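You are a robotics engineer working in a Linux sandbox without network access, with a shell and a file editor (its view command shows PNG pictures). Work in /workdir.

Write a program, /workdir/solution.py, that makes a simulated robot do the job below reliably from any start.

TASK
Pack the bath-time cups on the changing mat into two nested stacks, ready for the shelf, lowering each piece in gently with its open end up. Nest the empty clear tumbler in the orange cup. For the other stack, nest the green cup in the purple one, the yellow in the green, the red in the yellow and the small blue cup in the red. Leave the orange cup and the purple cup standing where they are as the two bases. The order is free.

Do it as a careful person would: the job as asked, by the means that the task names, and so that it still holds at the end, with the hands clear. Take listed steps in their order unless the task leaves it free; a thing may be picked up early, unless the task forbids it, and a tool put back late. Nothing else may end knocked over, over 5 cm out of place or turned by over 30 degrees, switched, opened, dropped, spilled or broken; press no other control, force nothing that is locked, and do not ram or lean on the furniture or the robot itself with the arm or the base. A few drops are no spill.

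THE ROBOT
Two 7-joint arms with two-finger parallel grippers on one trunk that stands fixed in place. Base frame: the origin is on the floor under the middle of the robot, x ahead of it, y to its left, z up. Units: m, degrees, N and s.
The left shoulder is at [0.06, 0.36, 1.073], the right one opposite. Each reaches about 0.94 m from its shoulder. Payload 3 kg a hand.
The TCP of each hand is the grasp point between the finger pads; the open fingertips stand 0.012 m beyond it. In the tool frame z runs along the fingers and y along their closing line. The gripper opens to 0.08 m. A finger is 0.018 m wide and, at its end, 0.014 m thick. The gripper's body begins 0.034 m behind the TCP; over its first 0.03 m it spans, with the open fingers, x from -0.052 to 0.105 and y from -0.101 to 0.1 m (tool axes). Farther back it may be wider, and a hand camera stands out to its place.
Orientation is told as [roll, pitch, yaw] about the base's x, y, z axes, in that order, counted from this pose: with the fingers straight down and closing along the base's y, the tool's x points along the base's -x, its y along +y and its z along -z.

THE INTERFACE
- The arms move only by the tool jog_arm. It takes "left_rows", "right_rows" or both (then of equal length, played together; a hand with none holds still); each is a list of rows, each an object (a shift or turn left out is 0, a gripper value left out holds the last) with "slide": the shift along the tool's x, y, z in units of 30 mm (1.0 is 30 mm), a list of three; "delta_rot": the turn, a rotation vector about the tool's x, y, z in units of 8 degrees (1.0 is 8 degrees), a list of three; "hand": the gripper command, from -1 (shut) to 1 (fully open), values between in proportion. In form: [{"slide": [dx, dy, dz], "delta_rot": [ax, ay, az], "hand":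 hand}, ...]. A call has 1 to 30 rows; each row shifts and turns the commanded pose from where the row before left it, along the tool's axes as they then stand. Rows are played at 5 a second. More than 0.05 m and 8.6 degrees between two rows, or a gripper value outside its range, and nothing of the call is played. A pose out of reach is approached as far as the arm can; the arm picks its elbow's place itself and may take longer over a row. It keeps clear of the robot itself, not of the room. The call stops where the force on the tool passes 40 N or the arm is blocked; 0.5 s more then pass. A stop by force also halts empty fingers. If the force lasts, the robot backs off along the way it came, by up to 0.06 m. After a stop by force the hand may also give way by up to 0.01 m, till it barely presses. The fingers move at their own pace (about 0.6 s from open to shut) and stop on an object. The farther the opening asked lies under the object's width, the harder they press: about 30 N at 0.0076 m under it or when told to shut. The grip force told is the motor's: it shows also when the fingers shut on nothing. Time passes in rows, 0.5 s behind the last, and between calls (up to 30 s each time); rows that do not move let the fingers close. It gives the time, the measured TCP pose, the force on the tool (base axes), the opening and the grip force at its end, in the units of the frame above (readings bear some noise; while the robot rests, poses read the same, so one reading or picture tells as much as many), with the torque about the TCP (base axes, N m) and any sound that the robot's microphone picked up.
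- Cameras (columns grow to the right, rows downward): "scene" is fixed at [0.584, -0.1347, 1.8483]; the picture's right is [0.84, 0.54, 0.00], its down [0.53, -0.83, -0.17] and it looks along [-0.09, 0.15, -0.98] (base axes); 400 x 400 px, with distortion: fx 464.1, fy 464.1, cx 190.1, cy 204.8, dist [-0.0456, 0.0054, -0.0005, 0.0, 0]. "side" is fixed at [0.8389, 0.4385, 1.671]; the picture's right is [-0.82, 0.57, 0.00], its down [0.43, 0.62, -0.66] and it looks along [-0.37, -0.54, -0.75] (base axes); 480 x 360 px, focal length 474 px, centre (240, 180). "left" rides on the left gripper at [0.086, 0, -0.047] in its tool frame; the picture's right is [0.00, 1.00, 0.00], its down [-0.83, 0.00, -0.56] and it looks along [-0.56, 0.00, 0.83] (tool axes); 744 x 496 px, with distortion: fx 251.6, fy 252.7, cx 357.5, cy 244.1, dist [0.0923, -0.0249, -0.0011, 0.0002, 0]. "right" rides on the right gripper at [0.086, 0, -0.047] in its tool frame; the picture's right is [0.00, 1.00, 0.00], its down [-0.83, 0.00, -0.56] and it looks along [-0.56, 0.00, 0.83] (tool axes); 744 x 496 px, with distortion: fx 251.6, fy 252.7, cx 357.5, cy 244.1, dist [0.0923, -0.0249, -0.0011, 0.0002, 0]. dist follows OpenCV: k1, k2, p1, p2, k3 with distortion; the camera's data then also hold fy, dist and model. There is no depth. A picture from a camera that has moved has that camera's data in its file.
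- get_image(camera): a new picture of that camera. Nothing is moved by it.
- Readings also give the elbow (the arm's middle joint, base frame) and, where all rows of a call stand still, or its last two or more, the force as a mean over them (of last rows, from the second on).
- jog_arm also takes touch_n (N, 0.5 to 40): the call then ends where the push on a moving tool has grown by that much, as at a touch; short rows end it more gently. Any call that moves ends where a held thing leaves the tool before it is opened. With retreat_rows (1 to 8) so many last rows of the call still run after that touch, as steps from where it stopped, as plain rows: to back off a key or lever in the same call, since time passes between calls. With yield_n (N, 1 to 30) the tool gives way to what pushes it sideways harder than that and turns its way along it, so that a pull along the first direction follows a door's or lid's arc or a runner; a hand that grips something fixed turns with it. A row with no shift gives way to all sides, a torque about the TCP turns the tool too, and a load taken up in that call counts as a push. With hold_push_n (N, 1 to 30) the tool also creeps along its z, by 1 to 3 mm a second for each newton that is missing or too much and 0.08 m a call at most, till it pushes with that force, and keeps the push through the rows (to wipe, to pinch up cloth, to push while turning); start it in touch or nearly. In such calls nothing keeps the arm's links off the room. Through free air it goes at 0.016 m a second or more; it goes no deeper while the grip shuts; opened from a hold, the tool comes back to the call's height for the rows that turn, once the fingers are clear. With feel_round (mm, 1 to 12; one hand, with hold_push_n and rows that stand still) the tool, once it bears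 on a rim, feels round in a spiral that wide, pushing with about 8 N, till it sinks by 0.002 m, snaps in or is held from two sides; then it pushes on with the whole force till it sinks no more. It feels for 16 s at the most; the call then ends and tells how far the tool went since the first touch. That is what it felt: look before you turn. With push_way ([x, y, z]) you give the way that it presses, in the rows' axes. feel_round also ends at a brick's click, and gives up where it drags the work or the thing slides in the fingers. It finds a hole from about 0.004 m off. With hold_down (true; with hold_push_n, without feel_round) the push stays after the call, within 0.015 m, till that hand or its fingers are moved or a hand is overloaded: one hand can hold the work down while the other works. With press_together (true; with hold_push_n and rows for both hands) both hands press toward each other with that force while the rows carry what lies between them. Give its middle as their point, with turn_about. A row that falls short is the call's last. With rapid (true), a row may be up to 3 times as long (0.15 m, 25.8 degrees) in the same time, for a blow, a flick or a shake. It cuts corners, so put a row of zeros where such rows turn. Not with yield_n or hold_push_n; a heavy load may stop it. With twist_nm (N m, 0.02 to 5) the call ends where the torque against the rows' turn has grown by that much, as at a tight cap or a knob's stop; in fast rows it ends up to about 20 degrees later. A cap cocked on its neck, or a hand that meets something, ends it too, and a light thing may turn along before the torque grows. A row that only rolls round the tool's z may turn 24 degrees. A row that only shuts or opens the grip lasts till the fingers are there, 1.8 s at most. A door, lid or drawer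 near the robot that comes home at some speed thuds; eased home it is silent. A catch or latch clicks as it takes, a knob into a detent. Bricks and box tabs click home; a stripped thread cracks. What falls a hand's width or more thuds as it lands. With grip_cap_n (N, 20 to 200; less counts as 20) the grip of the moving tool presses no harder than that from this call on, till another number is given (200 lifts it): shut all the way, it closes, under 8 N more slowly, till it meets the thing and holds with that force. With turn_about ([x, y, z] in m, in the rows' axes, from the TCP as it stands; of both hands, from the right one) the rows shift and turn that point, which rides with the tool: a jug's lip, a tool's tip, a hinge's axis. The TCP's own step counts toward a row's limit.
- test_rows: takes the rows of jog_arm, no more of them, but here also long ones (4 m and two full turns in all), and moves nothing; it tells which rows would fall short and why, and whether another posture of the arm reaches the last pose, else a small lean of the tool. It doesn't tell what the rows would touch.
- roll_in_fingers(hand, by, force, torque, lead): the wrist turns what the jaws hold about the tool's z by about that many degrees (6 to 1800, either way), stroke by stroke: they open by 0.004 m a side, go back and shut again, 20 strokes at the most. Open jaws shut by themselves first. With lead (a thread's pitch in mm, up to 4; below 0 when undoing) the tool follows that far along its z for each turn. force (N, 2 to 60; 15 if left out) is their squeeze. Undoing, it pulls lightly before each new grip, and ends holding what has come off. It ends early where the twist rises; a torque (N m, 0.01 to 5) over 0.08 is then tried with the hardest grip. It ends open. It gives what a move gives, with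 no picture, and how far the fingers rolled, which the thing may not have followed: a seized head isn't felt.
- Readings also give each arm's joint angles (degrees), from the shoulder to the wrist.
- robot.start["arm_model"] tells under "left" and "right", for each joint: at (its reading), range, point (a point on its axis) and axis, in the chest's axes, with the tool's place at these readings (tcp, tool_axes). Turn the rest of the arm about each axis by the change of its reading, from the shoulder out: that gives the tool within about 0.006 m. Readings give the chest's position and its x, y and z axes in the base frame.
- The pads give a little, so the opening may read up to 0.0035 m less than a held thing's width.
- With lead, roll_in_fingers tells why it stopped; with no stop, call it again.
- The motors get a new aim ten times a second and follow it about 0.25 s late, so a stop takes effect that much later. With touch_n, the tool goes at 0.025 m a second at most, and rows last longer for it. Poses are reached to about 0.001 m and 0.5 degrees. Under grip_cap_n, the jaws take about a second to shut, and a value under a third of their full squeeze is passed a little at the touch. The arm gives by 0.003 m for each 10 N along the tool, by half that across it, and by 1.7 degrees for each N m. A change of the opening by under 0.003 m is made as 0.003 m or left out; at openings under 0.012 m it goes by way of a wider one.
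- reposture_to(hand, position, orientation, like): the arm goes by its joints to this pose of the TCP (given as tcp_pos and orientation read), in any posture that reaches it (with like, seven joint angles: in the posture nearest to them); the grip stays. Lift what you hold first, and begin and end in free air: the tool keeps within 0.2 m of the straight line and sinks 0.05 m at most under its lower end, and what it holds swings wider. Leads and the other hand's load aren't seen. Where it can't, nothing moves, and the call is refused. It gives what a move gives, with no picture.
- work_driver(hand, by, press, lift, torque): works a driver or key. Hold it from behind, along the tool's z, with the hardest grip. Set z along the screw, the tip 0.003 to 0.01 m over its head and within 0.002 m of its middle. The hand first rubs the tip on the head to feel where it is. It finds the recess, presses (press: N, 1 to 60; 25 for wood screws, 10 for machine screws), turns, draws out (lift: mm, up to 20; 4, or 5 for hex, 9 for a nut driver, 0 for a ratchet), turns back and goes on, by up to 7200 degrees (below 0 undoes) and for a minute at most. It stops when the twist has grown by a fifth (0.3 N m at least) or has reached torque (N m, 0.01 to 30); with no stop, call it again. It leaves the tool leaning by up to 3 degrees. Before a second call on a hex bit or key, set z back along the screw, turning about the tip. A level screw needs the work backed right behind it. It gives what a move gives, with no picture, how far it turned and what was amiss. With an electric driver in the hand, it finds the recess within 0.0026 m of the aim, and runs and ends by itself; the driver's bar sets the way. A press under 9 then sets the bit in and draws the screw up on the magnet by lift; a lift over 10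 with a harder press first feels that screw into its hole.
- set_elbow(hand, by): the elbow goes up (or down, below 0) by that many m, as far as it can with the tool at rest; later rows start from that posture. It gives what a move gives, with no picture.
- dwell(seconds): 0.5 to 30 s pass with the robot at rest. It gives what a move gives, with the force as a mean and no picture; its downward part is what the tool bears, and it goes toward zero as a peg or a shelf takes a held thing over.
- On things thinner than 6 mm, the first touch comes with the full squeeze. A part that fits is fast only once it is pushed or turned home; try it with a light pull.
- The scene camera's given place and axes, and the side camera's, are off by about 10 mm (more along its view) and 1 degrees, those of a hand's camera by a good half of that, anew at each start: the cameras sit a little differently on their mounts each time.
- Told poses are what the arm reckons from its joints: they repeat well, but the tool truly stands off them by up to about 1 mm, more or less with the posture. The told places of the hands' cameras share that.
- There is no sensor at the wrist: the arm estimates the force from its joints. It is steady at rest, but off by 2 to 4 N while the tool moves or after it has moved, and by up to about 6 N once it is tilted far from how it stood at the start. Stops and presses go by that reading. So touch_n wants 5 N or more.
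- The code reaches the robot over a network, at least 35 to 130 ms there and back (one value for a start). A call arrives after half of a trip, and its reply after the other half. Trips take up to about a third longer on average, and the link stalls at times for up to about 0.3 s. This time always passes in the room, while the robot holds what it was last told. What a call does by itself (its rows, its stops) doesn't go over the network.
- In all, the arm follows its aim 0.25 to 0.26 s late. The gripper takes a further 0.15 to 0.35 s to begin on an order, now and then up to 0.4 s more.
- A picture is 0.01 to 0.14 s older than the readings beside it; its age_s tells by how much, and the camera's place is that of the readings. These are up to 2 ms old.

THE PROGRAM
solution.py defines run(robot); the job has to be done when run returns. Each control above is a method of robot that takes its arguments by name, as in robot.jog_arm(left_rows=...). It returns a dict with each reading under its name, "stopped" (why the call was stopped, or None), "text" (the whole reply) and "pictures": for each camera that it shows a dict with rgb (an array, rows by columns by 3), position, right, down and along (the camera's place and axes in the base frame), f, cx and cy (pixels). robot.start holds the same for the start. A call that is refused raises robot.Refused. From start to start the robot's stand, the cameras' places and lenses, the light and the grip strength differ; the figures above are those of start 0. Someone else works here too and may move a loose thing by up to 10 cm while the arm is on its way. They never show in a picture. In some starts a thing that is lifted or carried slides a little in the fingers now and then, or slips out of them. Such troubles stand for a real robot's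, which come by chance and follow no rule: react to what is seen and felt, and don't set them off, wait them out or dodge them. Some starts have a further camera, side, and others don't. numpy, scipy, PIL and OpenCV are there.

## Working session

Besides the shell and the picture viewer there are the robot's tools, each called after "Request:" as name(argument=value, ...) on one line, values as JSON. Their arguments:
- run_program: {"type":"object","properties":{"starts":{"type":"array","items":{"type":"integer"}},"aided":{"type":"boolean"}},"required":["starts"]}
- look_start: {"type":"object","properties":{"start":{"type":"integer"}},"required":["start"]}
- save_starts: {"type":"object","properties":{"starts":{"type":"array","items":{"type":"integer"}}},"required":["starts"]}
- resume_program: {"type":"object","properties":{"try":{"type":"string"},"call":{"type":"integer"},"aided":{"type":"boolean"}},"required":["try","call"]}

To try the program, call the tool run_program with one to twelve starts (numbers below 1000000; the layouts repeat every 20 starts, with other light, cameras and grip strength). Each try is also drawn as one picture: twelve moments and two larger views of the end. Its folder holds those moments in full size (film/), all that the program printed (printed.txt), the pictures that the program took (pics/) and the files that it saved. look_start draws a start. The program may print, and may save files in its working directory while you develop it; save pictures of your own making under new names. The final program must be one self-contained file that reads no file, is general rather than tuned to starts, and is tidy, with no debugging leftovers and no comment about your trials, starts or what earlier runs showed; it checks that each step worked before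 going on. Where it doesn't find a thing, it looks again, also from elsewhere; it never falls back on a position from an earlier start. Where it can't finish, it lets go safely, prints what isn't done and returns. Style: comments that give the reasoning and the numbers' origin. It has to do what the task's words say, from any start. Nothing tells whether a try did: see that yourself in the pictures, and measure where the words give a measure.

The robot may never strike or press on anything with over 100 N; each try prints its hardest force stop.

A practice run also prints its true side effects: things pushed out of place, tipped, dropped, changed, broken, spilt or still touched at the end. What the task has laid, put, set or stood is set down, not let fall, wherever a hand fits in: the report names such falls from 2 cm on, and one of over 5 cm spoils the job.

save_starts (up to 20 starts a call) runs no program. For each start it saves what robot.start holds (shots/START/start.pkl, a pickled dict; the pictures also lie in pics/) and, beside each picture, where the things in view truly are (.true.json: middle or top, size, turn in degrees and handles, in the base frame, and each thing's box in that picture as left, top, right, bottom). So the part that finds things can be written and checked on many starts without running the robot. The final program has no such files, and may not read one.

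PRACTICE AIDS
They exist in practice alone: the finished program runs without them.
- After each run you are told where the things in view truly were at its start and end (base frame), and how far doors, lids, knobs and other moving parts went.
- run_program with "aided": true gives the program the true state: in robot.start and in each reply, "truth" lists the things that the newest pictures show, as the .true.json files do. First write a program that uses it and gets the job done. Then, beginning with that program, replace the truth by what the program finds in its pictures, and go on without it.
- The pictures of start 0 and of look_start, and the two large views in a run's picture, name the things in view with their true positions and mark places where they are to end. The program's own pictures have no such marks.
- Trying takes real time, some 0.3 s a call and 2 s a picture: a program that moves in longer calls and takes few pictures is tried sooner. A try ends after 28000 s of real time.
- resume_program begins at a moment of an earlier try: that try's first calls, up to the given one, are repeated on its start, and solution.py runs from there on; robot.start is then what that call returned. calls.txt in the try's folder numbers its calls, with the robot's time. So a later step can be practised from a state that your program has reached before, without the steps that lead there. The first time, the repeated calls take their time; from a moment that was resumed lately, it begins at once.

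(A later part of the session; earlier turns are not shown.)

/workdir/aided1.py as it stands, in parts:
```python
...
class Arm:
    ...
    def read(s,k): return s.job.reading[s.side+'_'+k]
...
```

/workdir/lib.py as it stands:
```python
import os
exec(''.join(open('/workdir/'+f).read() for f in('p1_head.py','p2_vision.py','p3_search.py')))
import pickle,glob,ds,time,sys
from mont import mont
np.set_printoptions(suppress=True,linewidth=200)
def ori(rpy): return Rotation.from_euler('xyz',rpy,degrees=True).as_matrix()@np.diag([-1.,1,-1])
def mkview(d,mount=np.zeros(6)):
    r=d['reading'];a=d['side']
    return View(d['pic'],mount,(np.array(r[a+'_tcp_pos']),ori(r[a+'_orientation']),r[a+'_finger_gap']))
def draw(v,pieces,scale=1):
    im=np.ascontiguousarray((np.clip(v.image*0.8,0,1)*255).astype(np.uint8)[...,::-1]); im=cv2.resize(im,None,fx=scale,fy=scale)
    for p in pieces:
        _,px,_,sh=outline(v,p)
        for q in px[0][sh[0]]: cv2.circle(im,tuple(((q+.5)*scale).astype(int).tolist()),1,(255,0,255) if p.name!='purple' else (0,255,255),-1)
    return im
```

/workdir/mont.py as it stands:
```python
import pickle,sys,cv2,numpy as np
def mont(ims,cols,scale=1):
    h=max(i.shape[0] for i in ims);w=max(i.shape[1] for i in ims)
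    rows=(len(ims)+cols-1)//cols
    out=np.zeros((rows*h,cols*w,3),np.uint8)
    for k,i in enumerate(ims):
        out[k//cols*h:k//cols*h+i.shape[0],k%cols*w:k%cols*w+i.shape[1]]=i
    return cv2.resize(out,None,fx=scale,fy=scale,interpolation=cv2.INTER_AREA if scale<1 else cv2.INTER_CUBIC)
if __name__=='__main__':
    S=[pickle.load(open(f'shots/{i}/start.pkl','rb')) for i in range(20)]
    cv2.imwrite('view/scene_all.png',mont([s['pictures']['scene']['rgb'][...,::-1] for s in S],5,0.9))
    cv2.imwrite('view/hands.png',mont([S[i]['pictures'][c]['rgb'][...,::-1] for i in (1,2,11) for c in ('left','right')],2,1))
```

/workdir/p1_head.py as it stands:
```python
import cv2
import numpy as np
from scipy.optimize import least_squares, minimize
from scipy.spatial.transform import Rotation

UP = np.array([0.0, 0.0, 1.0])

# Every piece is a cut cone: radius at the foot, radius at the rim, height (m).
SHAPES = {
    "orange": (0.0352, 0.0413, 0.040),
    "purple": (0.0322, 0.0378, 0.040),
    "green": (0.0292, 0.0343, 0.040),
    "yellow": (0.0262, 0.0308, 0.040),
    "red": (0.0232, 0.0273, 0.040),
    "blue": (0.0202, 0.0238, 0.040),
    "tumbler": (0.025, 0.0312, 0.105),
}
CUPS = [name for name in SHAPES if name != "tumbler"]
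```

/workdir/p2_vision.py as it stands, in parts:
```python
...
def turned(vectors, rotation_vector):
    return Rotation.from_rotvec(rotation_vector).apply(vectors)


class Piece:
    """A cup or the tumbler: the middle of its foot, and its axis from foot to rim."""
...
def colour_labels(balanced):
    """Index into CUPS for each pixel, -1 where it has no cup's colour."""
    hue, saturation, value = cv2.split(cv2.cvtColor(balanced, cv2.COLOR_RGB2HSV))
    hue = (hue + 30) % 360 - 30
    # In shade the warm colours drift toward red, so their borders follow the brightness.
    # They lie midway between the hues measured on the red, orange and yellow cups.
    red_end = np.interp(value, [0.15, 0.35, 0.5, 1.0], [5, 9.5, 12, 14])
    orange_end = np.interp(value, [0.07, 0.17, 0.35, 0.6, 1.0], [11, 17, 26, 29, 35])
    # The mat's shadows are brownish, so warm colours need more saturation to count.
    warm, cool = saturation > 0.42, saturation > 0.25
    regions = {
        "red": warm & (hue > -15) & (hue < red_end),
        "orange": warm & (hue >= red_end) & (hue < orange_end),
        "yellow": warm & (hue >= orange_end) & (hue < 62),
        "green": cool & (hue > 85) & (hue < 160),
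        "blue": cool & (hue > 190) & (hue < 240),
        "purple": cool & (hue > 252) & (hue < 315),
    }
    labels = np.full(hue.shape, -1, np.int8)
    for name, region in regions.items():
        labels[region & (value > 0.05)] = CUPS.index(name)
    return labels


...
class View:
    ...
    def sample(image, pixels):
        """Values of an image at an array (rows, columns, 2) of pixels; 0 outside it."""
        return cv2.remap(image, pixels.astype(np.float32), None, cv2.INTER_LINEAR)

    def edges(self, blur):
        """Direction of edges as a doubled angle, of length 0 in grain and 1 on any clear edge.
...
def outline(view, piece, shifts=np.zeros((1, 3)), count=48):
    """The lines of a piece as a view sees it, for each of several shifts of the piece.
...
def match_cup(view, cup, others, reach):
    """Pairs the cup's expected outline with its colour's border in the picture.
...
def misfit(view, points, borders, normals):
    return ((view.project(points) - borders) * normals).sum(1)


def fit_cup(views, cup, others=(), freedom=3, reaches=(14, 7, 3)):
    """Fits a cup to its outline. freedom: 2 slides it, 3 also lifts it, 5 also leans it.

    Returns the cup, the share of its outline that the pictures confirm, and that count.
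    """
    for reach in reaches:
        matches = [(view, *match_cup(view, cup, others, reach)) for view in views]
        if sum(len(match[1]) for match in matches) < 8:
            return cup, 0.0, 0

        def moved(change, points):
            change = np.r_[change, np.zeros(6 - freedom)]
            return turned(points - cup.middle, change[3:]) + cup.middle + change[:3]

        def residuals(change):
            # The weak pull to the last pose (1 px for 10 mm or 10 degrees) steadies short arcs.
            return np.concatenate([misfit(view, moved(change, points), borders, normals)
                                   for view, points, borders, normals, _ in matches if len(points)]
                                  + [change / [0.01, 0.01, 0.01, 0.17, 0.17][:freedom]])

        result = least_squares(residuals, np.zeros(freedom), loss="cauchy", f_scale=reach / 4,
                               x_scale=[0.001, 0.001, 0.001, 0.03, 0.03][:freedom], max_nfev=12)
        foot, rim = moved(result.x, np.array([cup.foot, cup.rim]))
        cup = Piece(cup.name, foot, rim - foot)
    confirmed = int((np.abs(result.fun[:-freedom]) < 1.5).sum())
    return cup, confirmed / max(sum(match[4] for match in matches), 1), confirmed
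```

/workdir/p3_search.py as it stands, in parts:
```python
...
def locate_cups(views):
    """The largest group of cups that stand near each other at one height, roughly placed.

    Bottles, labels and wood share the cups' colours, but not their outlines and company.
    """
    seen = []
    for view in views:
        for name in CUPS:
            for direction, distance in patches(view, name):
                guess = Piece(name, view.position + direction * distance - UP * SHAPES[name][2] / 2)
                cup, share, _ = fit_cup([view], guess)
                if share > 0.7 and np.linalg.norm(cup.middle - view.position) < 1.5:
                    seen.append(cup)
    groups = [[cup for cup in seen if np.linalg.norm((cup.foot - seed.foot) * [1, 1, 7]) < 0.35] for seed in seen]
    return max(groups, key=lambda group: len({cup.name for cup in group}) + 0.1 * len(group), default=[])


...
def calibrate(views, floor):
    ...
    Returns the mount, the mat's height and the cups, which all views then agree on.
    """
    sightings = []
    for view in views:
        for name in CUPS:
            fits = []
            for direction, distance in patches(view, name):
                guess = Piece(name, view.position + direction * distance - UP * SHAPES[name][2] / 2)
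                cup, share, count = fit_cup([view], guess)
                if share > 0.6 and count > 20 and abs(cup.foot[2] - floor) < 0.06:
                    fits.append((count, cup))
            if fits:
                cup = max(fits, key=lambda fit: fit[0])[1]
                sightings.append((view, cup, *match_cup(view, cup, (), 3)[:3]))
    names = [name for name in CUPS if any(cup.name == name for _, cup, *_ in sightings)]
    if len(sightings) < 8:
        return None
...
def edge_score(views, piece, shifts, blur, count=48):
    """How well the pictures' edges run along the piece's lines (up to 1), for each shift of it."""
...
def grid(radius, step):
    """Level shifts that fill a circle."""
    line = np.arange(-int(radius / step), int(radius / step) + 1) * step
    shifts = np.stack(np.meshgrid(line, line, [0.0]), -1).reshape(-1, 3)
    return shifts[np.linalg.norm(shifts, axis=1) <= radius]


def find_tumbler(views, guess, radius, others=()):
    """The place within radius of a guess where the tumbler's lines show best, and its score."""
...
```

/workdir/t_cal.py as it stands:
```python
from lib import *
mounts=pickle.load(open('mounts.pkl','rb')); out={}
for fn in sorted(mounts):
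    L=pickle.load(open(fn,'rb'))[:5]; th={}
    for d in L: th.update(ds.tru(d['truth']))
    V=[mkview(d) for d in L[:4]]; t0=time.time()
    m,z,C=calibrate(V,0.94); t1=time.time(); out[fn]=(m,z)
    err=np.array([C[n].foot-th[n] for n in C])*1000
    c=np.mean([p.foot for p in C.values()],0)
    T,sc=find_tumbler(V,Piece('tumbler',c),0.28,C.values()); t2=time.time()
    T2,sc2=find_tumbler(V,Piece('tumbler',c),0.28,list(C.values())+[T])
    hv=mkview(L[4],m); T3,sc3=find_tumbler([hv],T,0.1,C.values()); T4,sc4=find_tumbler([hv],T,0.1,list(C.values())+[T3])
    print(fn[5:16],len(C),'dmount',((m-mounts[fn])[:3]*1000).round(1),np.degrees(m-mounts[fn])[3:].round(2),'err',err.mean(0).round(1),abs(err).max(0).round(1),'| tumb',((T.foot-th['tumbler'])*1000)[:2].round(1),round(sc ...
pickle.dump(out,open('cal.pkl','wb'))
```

View /workdir/view/a.png

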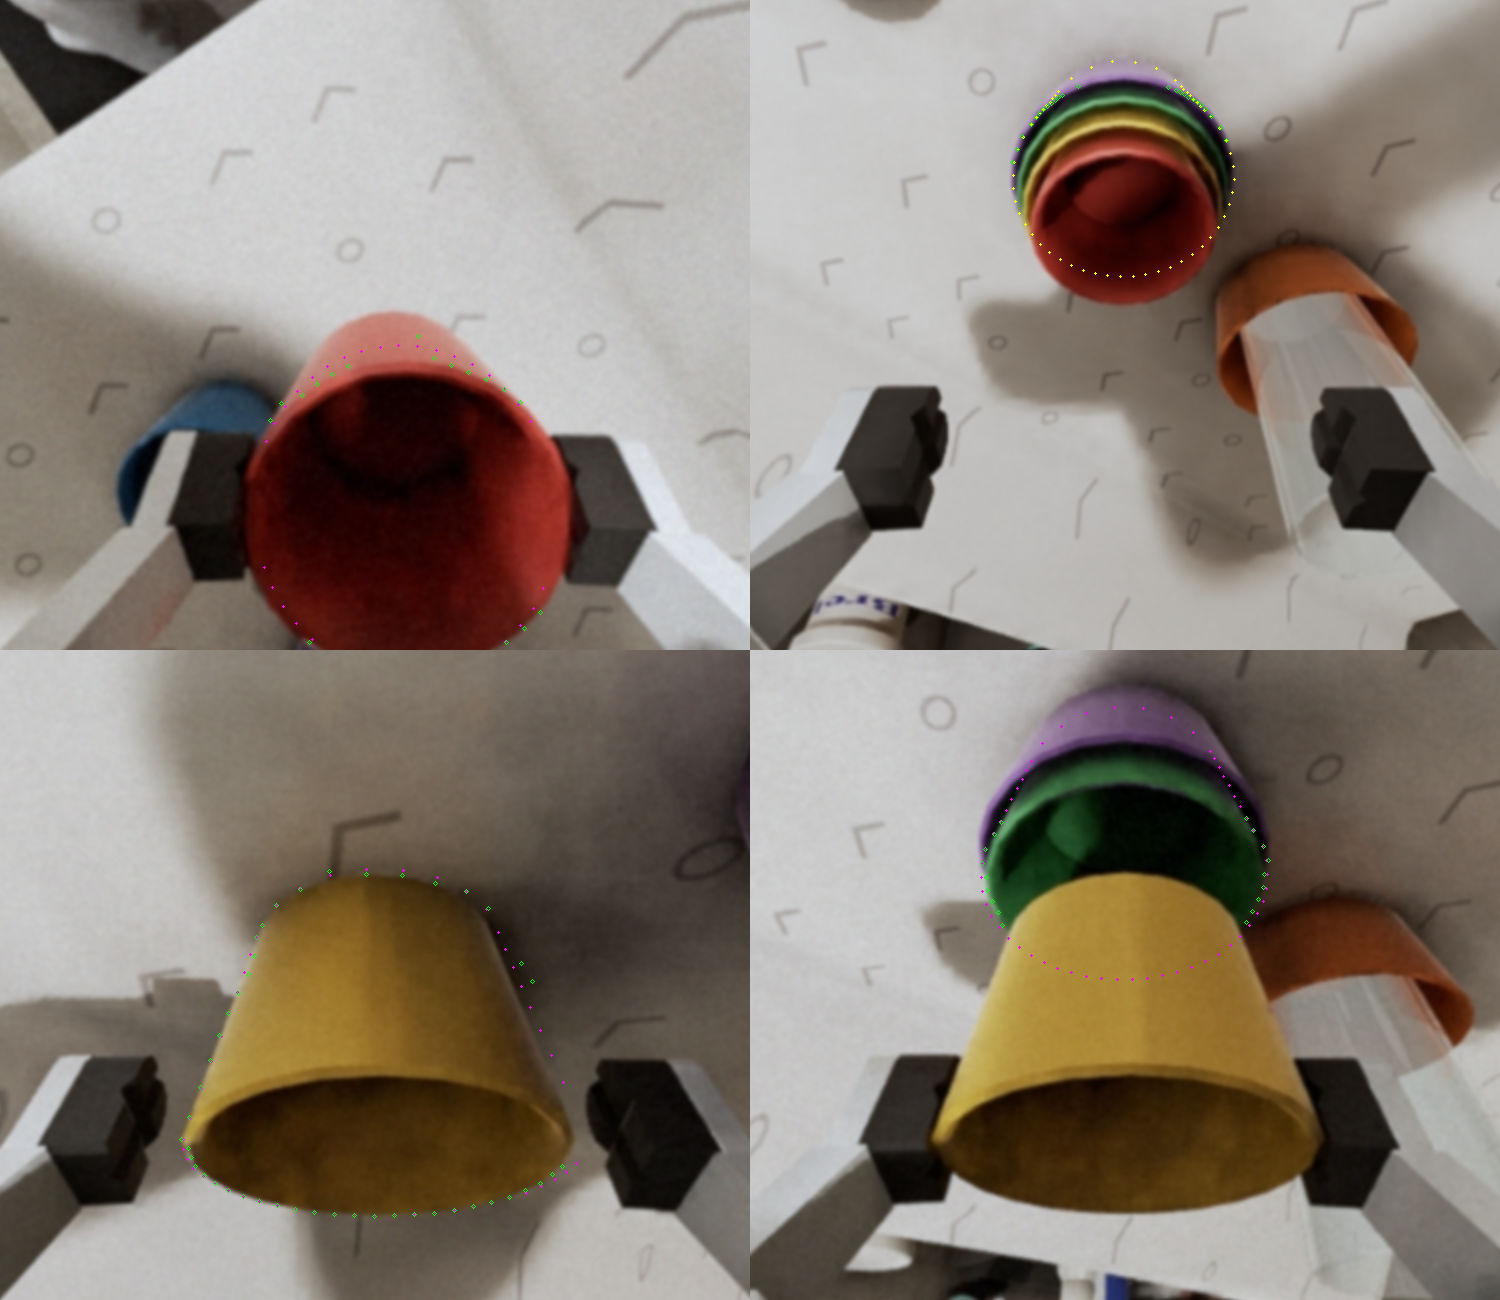

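```bash
cd /workdir && python3 - <<'E'
s=open('p2_vision.py').read()
s=s.replace('''    # The mat's shadows are brownish, so warm colours need more saturation to count.
    warm, cool = saturation > 0.42, saturation > 0.25
''','''    # The mat's shadows are brownish, so dark and warm colours need more saturation to count;
    # bright ones need less, for sheen pales the cups' walls.
    warm = saturation > np.interp(value, [0.45, 0.75], [0.42, 0.27])
    cool = saturation > np.interp(value, [0.3, 0.65], [0.25, 0.13])
''')
i=s.index('def fit_cup(')
s=s[:i]+'''def fit_cups(view, cups, others=(), freedom=3):
    """Fits one cup, or a stack as one body, to its outline in a view.

    freedom: 2 slides it, 3 also lifts it, 5 also leans it.
    Returns the cups, the share of their outline that the picture confirms, and that count.
    """
    for reach in (14, 7, 3):
        matches = [match_cup(view, cup, [*others, *(c for c in cups if c is not cup)], reach) for cup in cups]
        points, borders, normals = (np.concatenate([match[k] for match in matches]) for k in range(3))
        if len(points) < 8:
            return cups, 0.0, 0
        pivot = cups[-1].middle

        def moved(change, points):
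            change = np.r_[change, np.zeros(6 - freedom)]
            return turned(points - pivot, change[3:]) + pivot + change[:3]

        def residuals(change):
            # The weak pull to the last pose (1 px for 10 mm or 10 degrees) steadies short arcs.
            return np.r_[misfit(view, moved(change, points), borders, normals),
                         change / [0.01, 0.01, 0.01, 0.17, 0.17][:freedom]]

        result = least_squares(residuals, np.zeros(freedom), loss="cauchy", f_scale=reach / 4,
                               x_scale=[0.001, 0.001, 0.001, 0.03, 0.03][:freedom], max_nfev=12)
        ends = [moved(result.x, np.array([cup.foot, cup.rim])) for cup in cups]
        cups = [Piece(cup.name, foot, rim - foot) for cup, (foot, rim) in zip(cups, ends)]
    # A border confirms the outline within 1.5 px, or within 1 mm where that is more.
    tolerance = max(1.5, 0.001 * view.focal[0] / np.linalg.norm(pivot - view.position))
    confirmed = int((np.abs(result.fun[:-freedom]) < tolerance).sum())
    return cups, confirmed / sum(match[3] for match in matches), confirmed
'''
open('p2_vision.py','w').write(s)
s=open('p3_search.py').read()
s=s.replace('cup, share, _ = fit_cup([view], guess)','(cup,), share, _ = fit_cups(view, [guess])').replace('cup, share, count = fit_cup([view], guess)','(cup,), share, count = fit_cups(view, [guess])')
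open('p3_search.py','w').write(s)
E
cat > t_track.py <<'E'
from lib import *
from collections import defaultdict
cal=pickle.load(open('cal.pkl','rb')); R=defaultdict(list)
INTO=dict(tumbler='orange',green='purple',yellow='green',red='yellow',blue='red')
rng=np.random.default_rng(0)
for fn in sorted(cal):
    L=pickle.load(open(fn,'rb')); th={}; m,z=cal[fn]
    for d in L:
        th.update(ds.tru(d['truth']))
        if ' ' not in d['tag']: continue
        stage,n=d['tag'].split()
        v=mkview(d,m); P={k:Piece(k,th[k]+UP*(z-0.929)) for k in SHAPES}
        def run(key,ks,fr,noise,rel=0):
            e=rng.normal(size=3)*noise*[1,1,fr>2]
            cs,sh,cnt=fit_cups(v,[Piece(k,P[k].foot+e) for k in ks],[p for q,p in P.items() if q not in ks],fr)
            c=cs[-1]; e=(c.foot-P[c.name].foot)*1000-rel
            R[key].append([np.hypot(*e[:2]),abs(e[2]),c.lean,sh,cnt,fn[5:16]+' '+d['tag']]); return e
        e=0
        if n!='tumbler':
            if stage in('hover','around'): run(stage,[n],2,0.002);run(stage+'3',[n],3,0.002)
            if stage in('lifted','over'): run('held3',[n],3,0.002);e=run('held5',[n],5,0.002)*[1,1,0]
            if stage=='after': run('after3',[n],3,0.002);run('after5',[n],5,0.002)
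        stack=['orange'] if n=='tumbler' else CUPS[1:CUPS.index(n)+(stage=='after')]
        if stage in('over','lifted','after'):
            run(stage+' stack',stack,2,0.002); run(stage+' stack3',stack,3,0.002)
            if stage=='over': run('rel',stack,2,0.002,e)
for k,r in sorted(R.items()):
    a=np.array([x[:5] for x in r]); ok=a[:,4]>0
    print(k.ljust(13),len(a),ok.sum(),'xy',np.percentile(a[ok,0],[50,90,100]).round(1),'z',np.percentile(a[ok,1],[50,90,100]).round(1),'lean',np.percentile(a[ok,2],[50,90,100]).round(1),'share',np.percentile(a[ok,3],[0,10,50]).round(2),'cnt',np.percentile(a[ok,4],[0,10,50]).round(), r[np.argmax(a[:,0]*ok)][5])
E
python3 t_cal.py | cut -c1-170; python3 t_track.py
```

```text
004_start0/ 6 dmount [1.3 0.3 0.2] [-0.07 -0.03 -0.08] err [ 1.5  0.8 -0.2] [1.8 1.2 0.2] | tumb [ 1.1 -0.2] 0.56 0.22 hover [1.6 0.8] 0.53 0.24 t 1.1 0.9
004_start1/ 6 dmount [-0.1 -0.   0. ] [-0.18 -0.03  0.25] err [ 1.4 -0.4 -0.6] [2.1 0.9 0.6] | tumb [-0.4  0.4] 0.5 0.16 hover [ 0.6 -0.1] 0.57 0.28 t 1.1 0.9
004_start11 6 dmount [ 1.3 -0.6  1.3] [-0.16 -0.28  0.52] err [ 1.1 -1.1 -0.7] [1.4 1.7 0.7] | tumb [ 0.2 -0.8] 0.47 0.28 hover [-0.3 -1.3] 0.63 0.33 t 1.1 0.9
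005_start11 6 dmount [-0.5 -0.4 -0.2] [-0.05 -0.06  0.2 ] err [ 1.  -0.7 -0.6] [1.3 1.2 0.6] | tumb [ 0.1 -0.9] 0.46 0.25 hover [-1.9 -0.9] 0.45 0.24 t 1.1 0.9
006_start1/ 6 dmount [ 0.9  0.6 -0.1] [-0.03 -0.27  0.19] err [ 1.4 -0.5 -1.3] [1.9 1.3 1.3] | tumb [0.1 0.8] 0.51 0.17 hover [0.1 0.8] 0.55 0.29 t 1.3 0.8
006_start14 6 dmount [ 0.3  1.1 -0.9] [ 0.14  0.02 -0.02] err [-0.3  0.4  0.9] [0.8 0.7 0.9] | tumb [-0.2  0.2] 0.49 0.24 hover [-2.7 -0.3] 0.48 0.26 t 1.2 0.8
006_start17 6 dmount [-0.3  0.6 -0.9] [-0.02 -0.03  0.27] err [ 0.7 -0.4  1.6] [1.5 1.3 1.6] | tumb [-0.1 -0. ] 0.54 0.24 hover [-3.1 -2. ] 0.56 0.37 t 1.1 0.8
006_start2/ 6 dmount [ 0.5  0.9 -0.2] [0.06 0.02 0.14] err [ 1.2  0.2 -0.2] [1.6 0.5 0.2] | tumb [ 0.4 -1. ] 0.59 0.21 hover [1.4 1. ] 0.59 0.24 t 1.1 0.9
006_start3/ 6 dmount [ 2.1 -1.3 -0.1] [-0.28 -0.36  0.25] err [-0.1  0.5  1.3] [0.9 1.4 1.3] | tumb [-1.5  0. ] 0.47 0.17 hover [0. 2.] 0.37 0.23 t 1.1 0.9
006_start4/ 6 dmount [-0.   0.2 -0.2] [ 0.09 -0.1   0.13] err [-0.4 -0.4 -0.5] [0.7 1.1 0.5] | tumb [-1.2  1. ] 0.59 0.19 hover [-1.2 -0. ] 0.66 0.43 t 1.1 0.9
006_start5/ 6 dmount [ 1.1 -0.1  1. ] [-0.14 -0.19  0.01] err [ 0.9 -0.2 -0.5] [1.2 0.6 0.5] | tumb [ 0.5 -1.6] 0.55 0.21 hover [1.  0.9] 0.59 0.25 t 1.3 0.8
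006_start7/ 6 dmount [ 0.1 -0.4 -0.4] [-0.14 -0.07  0.21] err [ 0.8 -0.2 -1.1] [1.4 1.1 1.1] | tumb [-1.6  0.6] 0.56 0.18 hover [-0.1  1.1] 0.65 0.46 t 1.1 0.9
after stack   49 46 xy [0.9 1.9 2.2] z [0. 0. 0.] lean [0. 0. 0.] share [0.46 0.57 0.69] cnt [26. 32. 56.] 006_start3/ after tumbler
after stack3  49 46 xy [1.2 2.  2.6] z [1.  2.9 5.8] lean [0. 0. 0.] share [0.52 0.59 0.7 ] cnt [26. 36. 57.] 006_start4/ after red
after3        38 38 xy [1.8 2.7 3. ] z [1.3 3.1 6. ] lean [0. 0. 0.] share [0.83 0.89 0.97] cnt [30. 33. 35.] 006_start4/ after red
after5        38 38 xy [1.  1.8 2.3] z [0.8 2.3 4.9] lean [2.4 3.6 4. ] share [0.83 0.89 0.97] cnt [30. 33. 36.] 006_start4/ after blue
around        39 39 xy [0.9 1.7 3.3] z [0. 0. 0.] lean [0. 0. 0.] share [0.49 0.62 0.95] cnt [18. 28. 51.] 006_start3/ around yellow
around3       39 39 xy [1.  1.3 4.1] z [0.6 1.2 2.6] lean [0. 0. 0.] share [0.69 0.85 0.96] cnt [17. 44. 51.] 006_start1/ around yellow
held3         76 76 xy [1.  1.7 2. ] z [0.7 1.1 1.4] lean [0. 0. 0.] share [0.87 0.95 1.  ] cnt [33. 37. 39.] 006_start17 over yellow
held5         76 76 xy [0.9 1.4 2. ] z [0.4 1.  1.5] lean [1.4 2.1 3.8] share [0.9  0.96 1.  ] cnt [35. 37. 39.] 006_start4/ over red
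hover         48 48 xy [ 0.9  1.6 13.9] z [0. 0. 0.] lean [0. 0. 0.] share [0.71 0.88 0.95] cnt [39. 49. 56.] 006_start4/ hover yellow
hover3        48 48 xy [ 1.   1.9 14.7] z [0.4 1.2 2.3] lean [0. 0. 0.] share [0.86 0.89 0.97] cnt [48. 52. 56.] 006_start4/ hover yellow
lifted stack  50 42 xy [1.2 3.1 4.8] z [0. 0. 0.] lean [0. 0. 0.] share [0.6  0.65 0.85] cnt [ 8. 10. 24.] 006_start7/ lifted tumbler
lifted stack3 50 42 xy [2.  3.6 7.5] z [1.1 3.  6.5] lean [0. 0. 0.] share [0.6 0.7 0.9] cnt [ 8. 10. 25.] 006_start14 lifted blue
over stack    49 49 xy [1.  1.9 2.7] z [0. 0. 0.] lean [0. 0. 0.] share [0.5  0.54 0.71] cnt [10. 25. 34.] 006_start1/ over yellow
over stack3   49 49 xy [1.1 1.9 2.7] z [1.1 1.9 3.8] lean [0. 0. 0.] share [0.4  0.6  0.72] cnt [12. 26. 36.] 006_start1/ over yellow
rel           49 49 xy [1.1 1.8 2.4] z [0. 0. 0.] lean [0. 0. 0.] share [0.48 0.53 0.71] cnt [10. 25. 34.] 004_start0/ over tumbler
```

```bash
cd /workdir && cat > t_track2.py <<'E'
from lib import *
cal=pickle.load(open('cal.pkl','rb'))
rng=np.random.default_rng(0)
def held(view,guess):
    place,axes,_=view.tool
    plane=np.array([axes[:,0],axes[:,2],axes[:,1]])
    for radius,step,leans,blur in((0.014,0.002,np.arange(-15,16,3),3),(0.003,0.0007,np.arange(-2,3),1.5)):
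        shifts=grid(radius,step)@plane; finds=[]
        for lean in np.radians(leans):
            piece=Piece(guess.name,place+turned(guess.foot-place,lean*axes[:,1]),turned(guess.axis,lean*axes[:,1]))
            sc=edge_score([view],piece,shifts,blur)
            finds.append((Piece(piece.name,piece.foot+shifts[sc.argmax()],piece.axis),sc.max()))
        guess,score=max(finds,key=lambda f:f[1])
    return guess,score
ims=[]
for fn in sorted(cal):
    L=pickle.load(open(fn,'rb')); th={}; m,z=cal[fn]; o=[]
    for d in L:
        th.update(ds.tru(d['truth']))
        if not d['tag'].endswith(' tumbler'): continue
        stage,n=d['tag'].split()
        v=mkview(d,m); T=Piece(n,th[n]+UP*(z-0.929))
        g=Piece(n,T.foot+rng.normal(size=3)*0.002*[1,1,0])
        if stage in('lifted','over'):
            c,sc=held(v,g); o.append(f'{stage[:4]} {((c.foot-T.foot)*1000).round().astype(int)} {c.lean:.0f} {sc:.2f} ({edge_score([v],g,np.zeros((1,3)),3)[0]:.2f})')
            if stage=='over': ims.append(draw(v,[c])[100:,170:570])
        elif stage in('around','after'):
            c,sc=find_tumbler([v],g,0.02); o.append(f'{stage[:4]} {((c.foot-T.foot)*1000)[:2].round().astype(int)} {sc:.2f}')
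    print(fn[5:16],' | '.join(o))
cv2.imwrite('view/a.png',mont(ims,4,1))
E
time python3 t_track2.py
```

```text
004_start0/ arou [ 2 -2] 0.56 | lift [ 3  1 -1] 0 0.52 (0.40) | over [-5  1  9] 8 0.63 (0.39) | afte [1 1] 0.68
004_start1/ arou [-1  1] 0.64 | lift [-3  3  7] 0 0.49 (0.37) | over [-3  0  3] 1 0.57 (0.43) | afte [1 0] 0.69
004_start11 arou [ 0 -1] 0.62 | lift [-1  0 -1] 0 0.39 (0.07)
005_start11 arou [ 0 -1] 0.36 | lift [ 4 -1  6] 4 0.28 (0.13) | over [-1 -2  0] 0 0.39 (0.29) | afte [-2 -1] 0.45
006_start1/ arou [0 1] 0.60 | lift [ 3 -4 -3] 0 0.41 (0.27) | over [4 2 0] 0 0.44 (0.30) | afte [1 0] 0.69
006_start14 arou [1 1] 0.41 | lift [-5 -2  5] 5 0.38 (0.30) | over [ 0 -1 -1] 2 0.44 (0.32) | afte [-3 -1] 0.48
006_start17 arou [ 0 -1] 0.47 | lift [-6 -4  4] 5 0.39 (0.29) | over [-7 -6  7] 7 0.43 (0.31) | afte [-1  2] 0.52
006_start2/ arou [-1  1] 0.55 | lift [ 0 -3  1] 0 0.37 (0.30) | over [2 2 1] 2 0.60 (0.43) | afte [0 0] 0.70
006_start3/ arou [-2  3] 0.41 | lift [ 0 -2 -1] 0 0.43 (0.21) | over [ 0  0 -1] 0 0.54 (0.33) | afte [-2  2] 0.61
006_start4/ arou [-3  1] 0.61 | lift [-4  2  6] 0 0.65 (0.49) | over [-15  12   7] 6 0.49 (0.36) | afte [-1  0] 0.73
006_start5/ arou [-1  1] 0.55 | lift [ 1 -2  0] 0 0.58 (0.46) | over [2 1 1] 0 0.58 (0.40) | afte [0 0] 0.68
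006_start7/ arou [-2  2] 0.63 | lift [ 1 -4 -3] 1 0.42 (0.32) | over [-3  2  5] 0 0.69 (0.47) | afte [-1  1] 0.77
real	0m5.968s
user	0m5.929s
sys	0m0.240s
```

View /workdir/view/a.png

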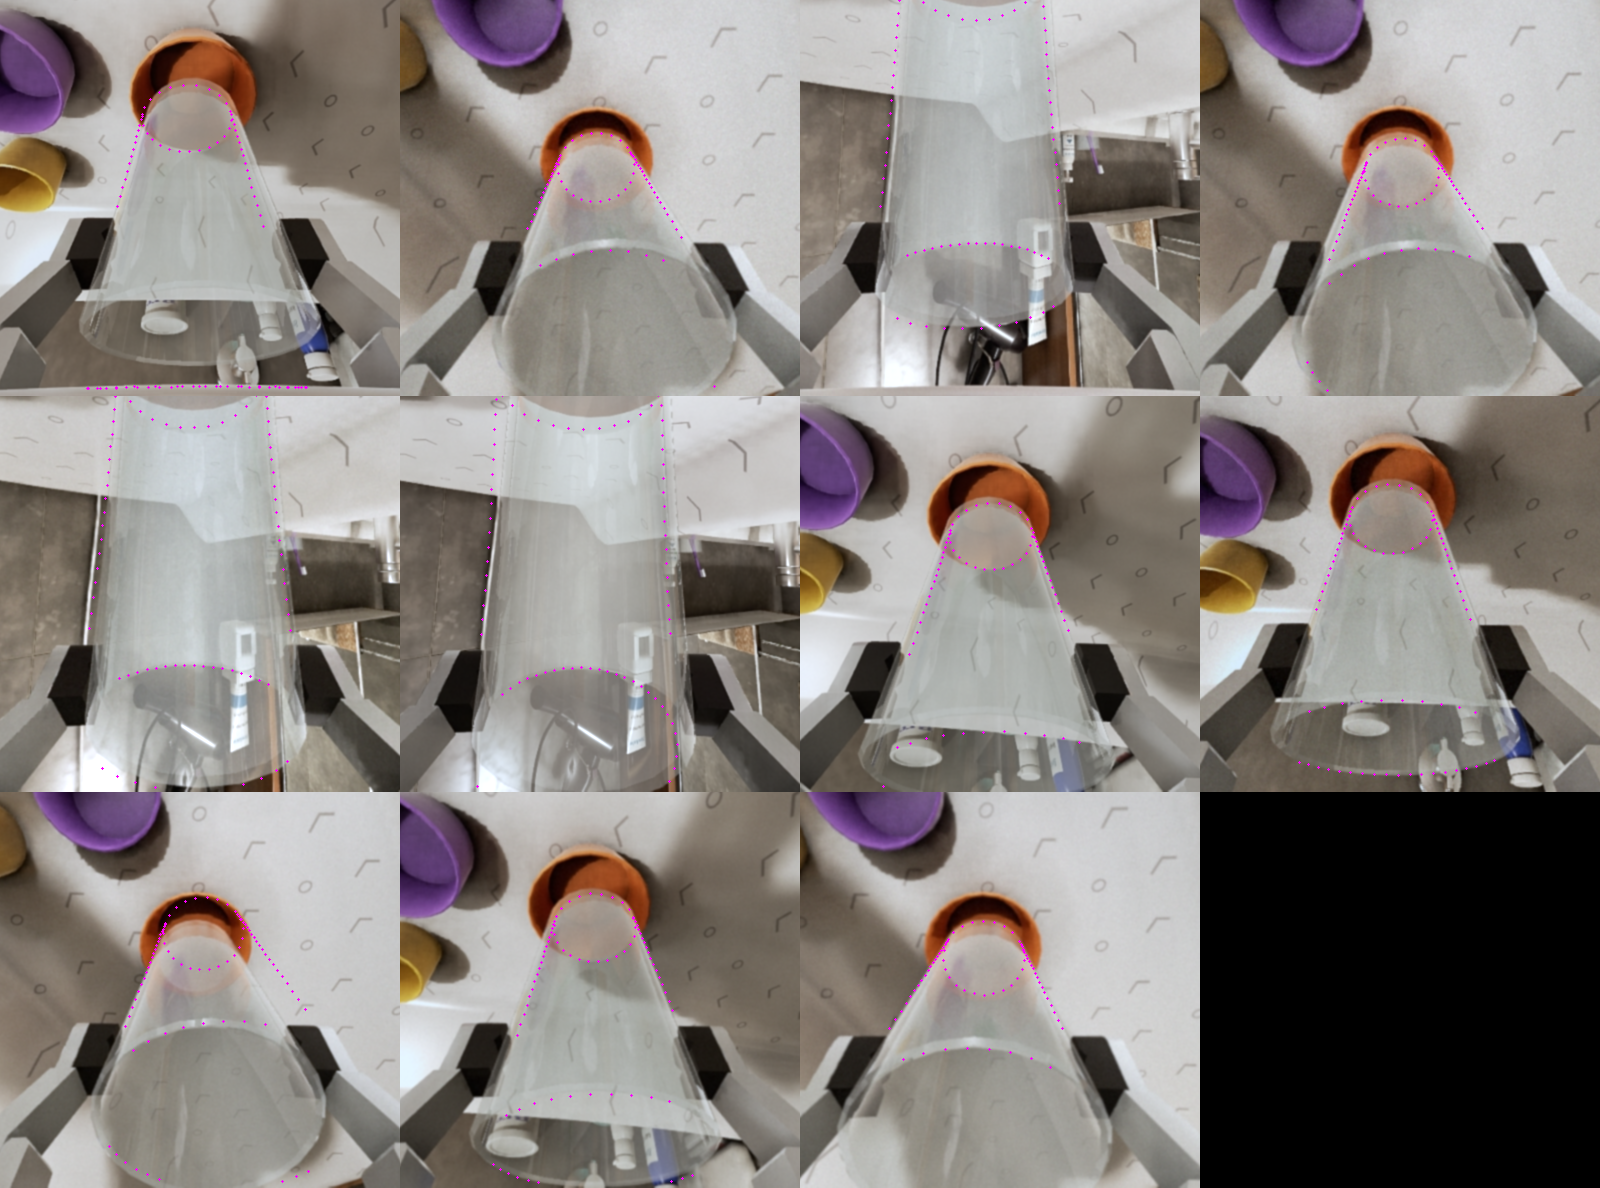

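```bash
cd /workdir && python3 - <<'E'
from lib import *
mounts=pickle.load(open('mounts.pkl','rb')); ims=[]
for fn in('004_start0','006_start4','006_start14'):
    fn=f'runs/{fn}/data.pkl'; L=pickle.load(open(fn,'rb')); th={}
    for d in L:
        th.update(ds.tru(d['truth']))
        if d['tag']=='lifted tumbler': break
    v=mkview(d,mounts[fn]); im=draw(v,[Piece('tumbler',th['tumbler'])],2)
    ims.append(im[:,430:1030])
cv2.imwrite('view/a.png',mont(ims,3,1))
# response of rings of every radius and level, over all close views
acc=np.zeros((17,len(np.arange(18,34,1)))); acc2=acc.copy(); accw=np.zeros(24);k=0
for fn in mounts:
    L=pickle.load(open(fn,'rb')); th={}
    for d in L:
        th.update(ds.tru(d['truth']))
        if d['tag'] not in('lifted tumbler','around tumbler','hover tumbler'): continue
        v=mkview(d,mounts[fn]); k+=1
        def sc(piece,sl):
            _,px,n,sh=outline(v,piece); f=v.sample(v.edges(0.7),px); a=(f[...,0]*(n[...,0]**2-n[...,1]**2)+f[...,1]*2*n[...,0]*n[...,1])[0,sl]; s=sh[0,sl]
            return (a*s).sum()/max(s.sum(),5)
        for i,lv in enumerate(range(-2,15)):
            for j,r in enumerate(np.arange(18,34,1)):
                p=Piece('tumbler',th['tumbler']+UP*lv/1000); p.foot_radius=r/1000; acc[i,j]+=sc(p,slice(48,72))
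                p=Piece('tumbler',th['tumbler']+UP*(lv-8)/1000); p.rim_radius=r/1000; acc2[i,j]+=sc(p,slice(0,48))
        for j,dr in enumerate(np.arange(-8,4,.5)):
            p=Piece('tumbler',th['tumbler']); p.foot_radius+=dr/1000; t=p.rim_radius; p.rim_radius+=dr/1000; accw[j]+=sc(p,slice(72,None))
print('foot: rows level -2..14, cols r 18..33'); print((acc/k*100).round().astype(int)); print('rim: rows -10..6'); print((acc2/k*100).round().astype(int)[5:14]); print(np.arange(-8,4,.5));print((accw/k*100).round())
E
```

```text
foot: rows level -2..14, cols r 18..33
[[ 3  5  8 12 14 17 22 28 36 33 25 11  4  2  0 -2]
 [ 4  5  8 11 14 18 24 30 36 36 25 11  3  1 -1 -2]
 [ 4  6  8 10 13 20 27 32 35 35 24 11  2  0 -2 -2]
 [ 5  7  8 10 13 21 31 33 31 30 23 12  3  0 -2 -2]
 [ 5  7  8 10 16 25 33 32 27 26 24 14  4  0 -1 -2]
 [ 6  7  9 13 20 27 30 28 24 24 24 16  5  0 -2 -3]
 [ 6  8 11 16 23 26 26 24 23 24 23 16  7  0 -2 -3]
 [ 7  8 13 19 24 24 22 20 22 23 22 17  7  1 -1 -2]
 [ 7  9 15 21 23 22 18 18 20 22 21 16  8  2 -1 -2]
 [ 7 11 17 20 20 19 16 15 18 21 19 16 10  3  0 -2]
 [ 9 13 16 18 17 17 16 14 17 19 18 15 10  5  0 -2]
 [11 14 15 15 15 16 15 13 15 18 17 14 11  7  1 -2]
 [12 13 13 13 13 15 14 13 14 16 17 14 10  7  2 -2]
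 [10 12 12 12 13 14 13 11 13 15 16 13 10  7  3  0]
 [10 11 11 11 12 13 11 10 12 15 16 14 10  8  4  0]
 [ 9  9  9 10 12 13 11 10 13 14 16 14 10  8  4  0]
 [ 8  7  8  9 11 12 11 10 12 13 15 14 10  8  4  1]]
rim: rows -10..6
[[ 5  6  5  4  3  3  2  3  6  6  4  8  7  7  9  6]
 [ 3  5  6  5  6  6  5  4  5  8  6  8 12 12 12 10]
 [ 0  2  3  4  4  6  8  8  7  9 13 11 15 19 16 14]
 [-1  0  1  1  2  5  6  8 10 10 13 22 22 22 24 17]
 [-1  1  1  1  0  1  3  5  7 11 19 30 33 33 34 22]
 [ 1  0  0  1  0  1  4  5  7 15 22 28 43 42 30 26]
 [ 2  1  2  3  4  6  9 10 12 16 19 24 28 32 24 15]
 [ 5  4  6  7  6  7 10 10 12 11 12 14 11 12 21 11]
 [ 4  3  3  4  4  4  7  8  8  9  9 10  8  5  7 13]]
[-8.  -7.5 -7.  -6.5 -6.  -5.5 -5.  -4.5 -4.  -3.5 -3.  -2.5 -2.  -1.5 -1.  -0.5  0.   0.5  1.   1.5  2.   2.5  3.   3.5]
[14. 16. 18. 20. 23. 27. 31. 34. 37. 40. 41. 42. 41. 42. 45. 50. 58. 62. 63. 58. 43. 26. 13.  5.]
```

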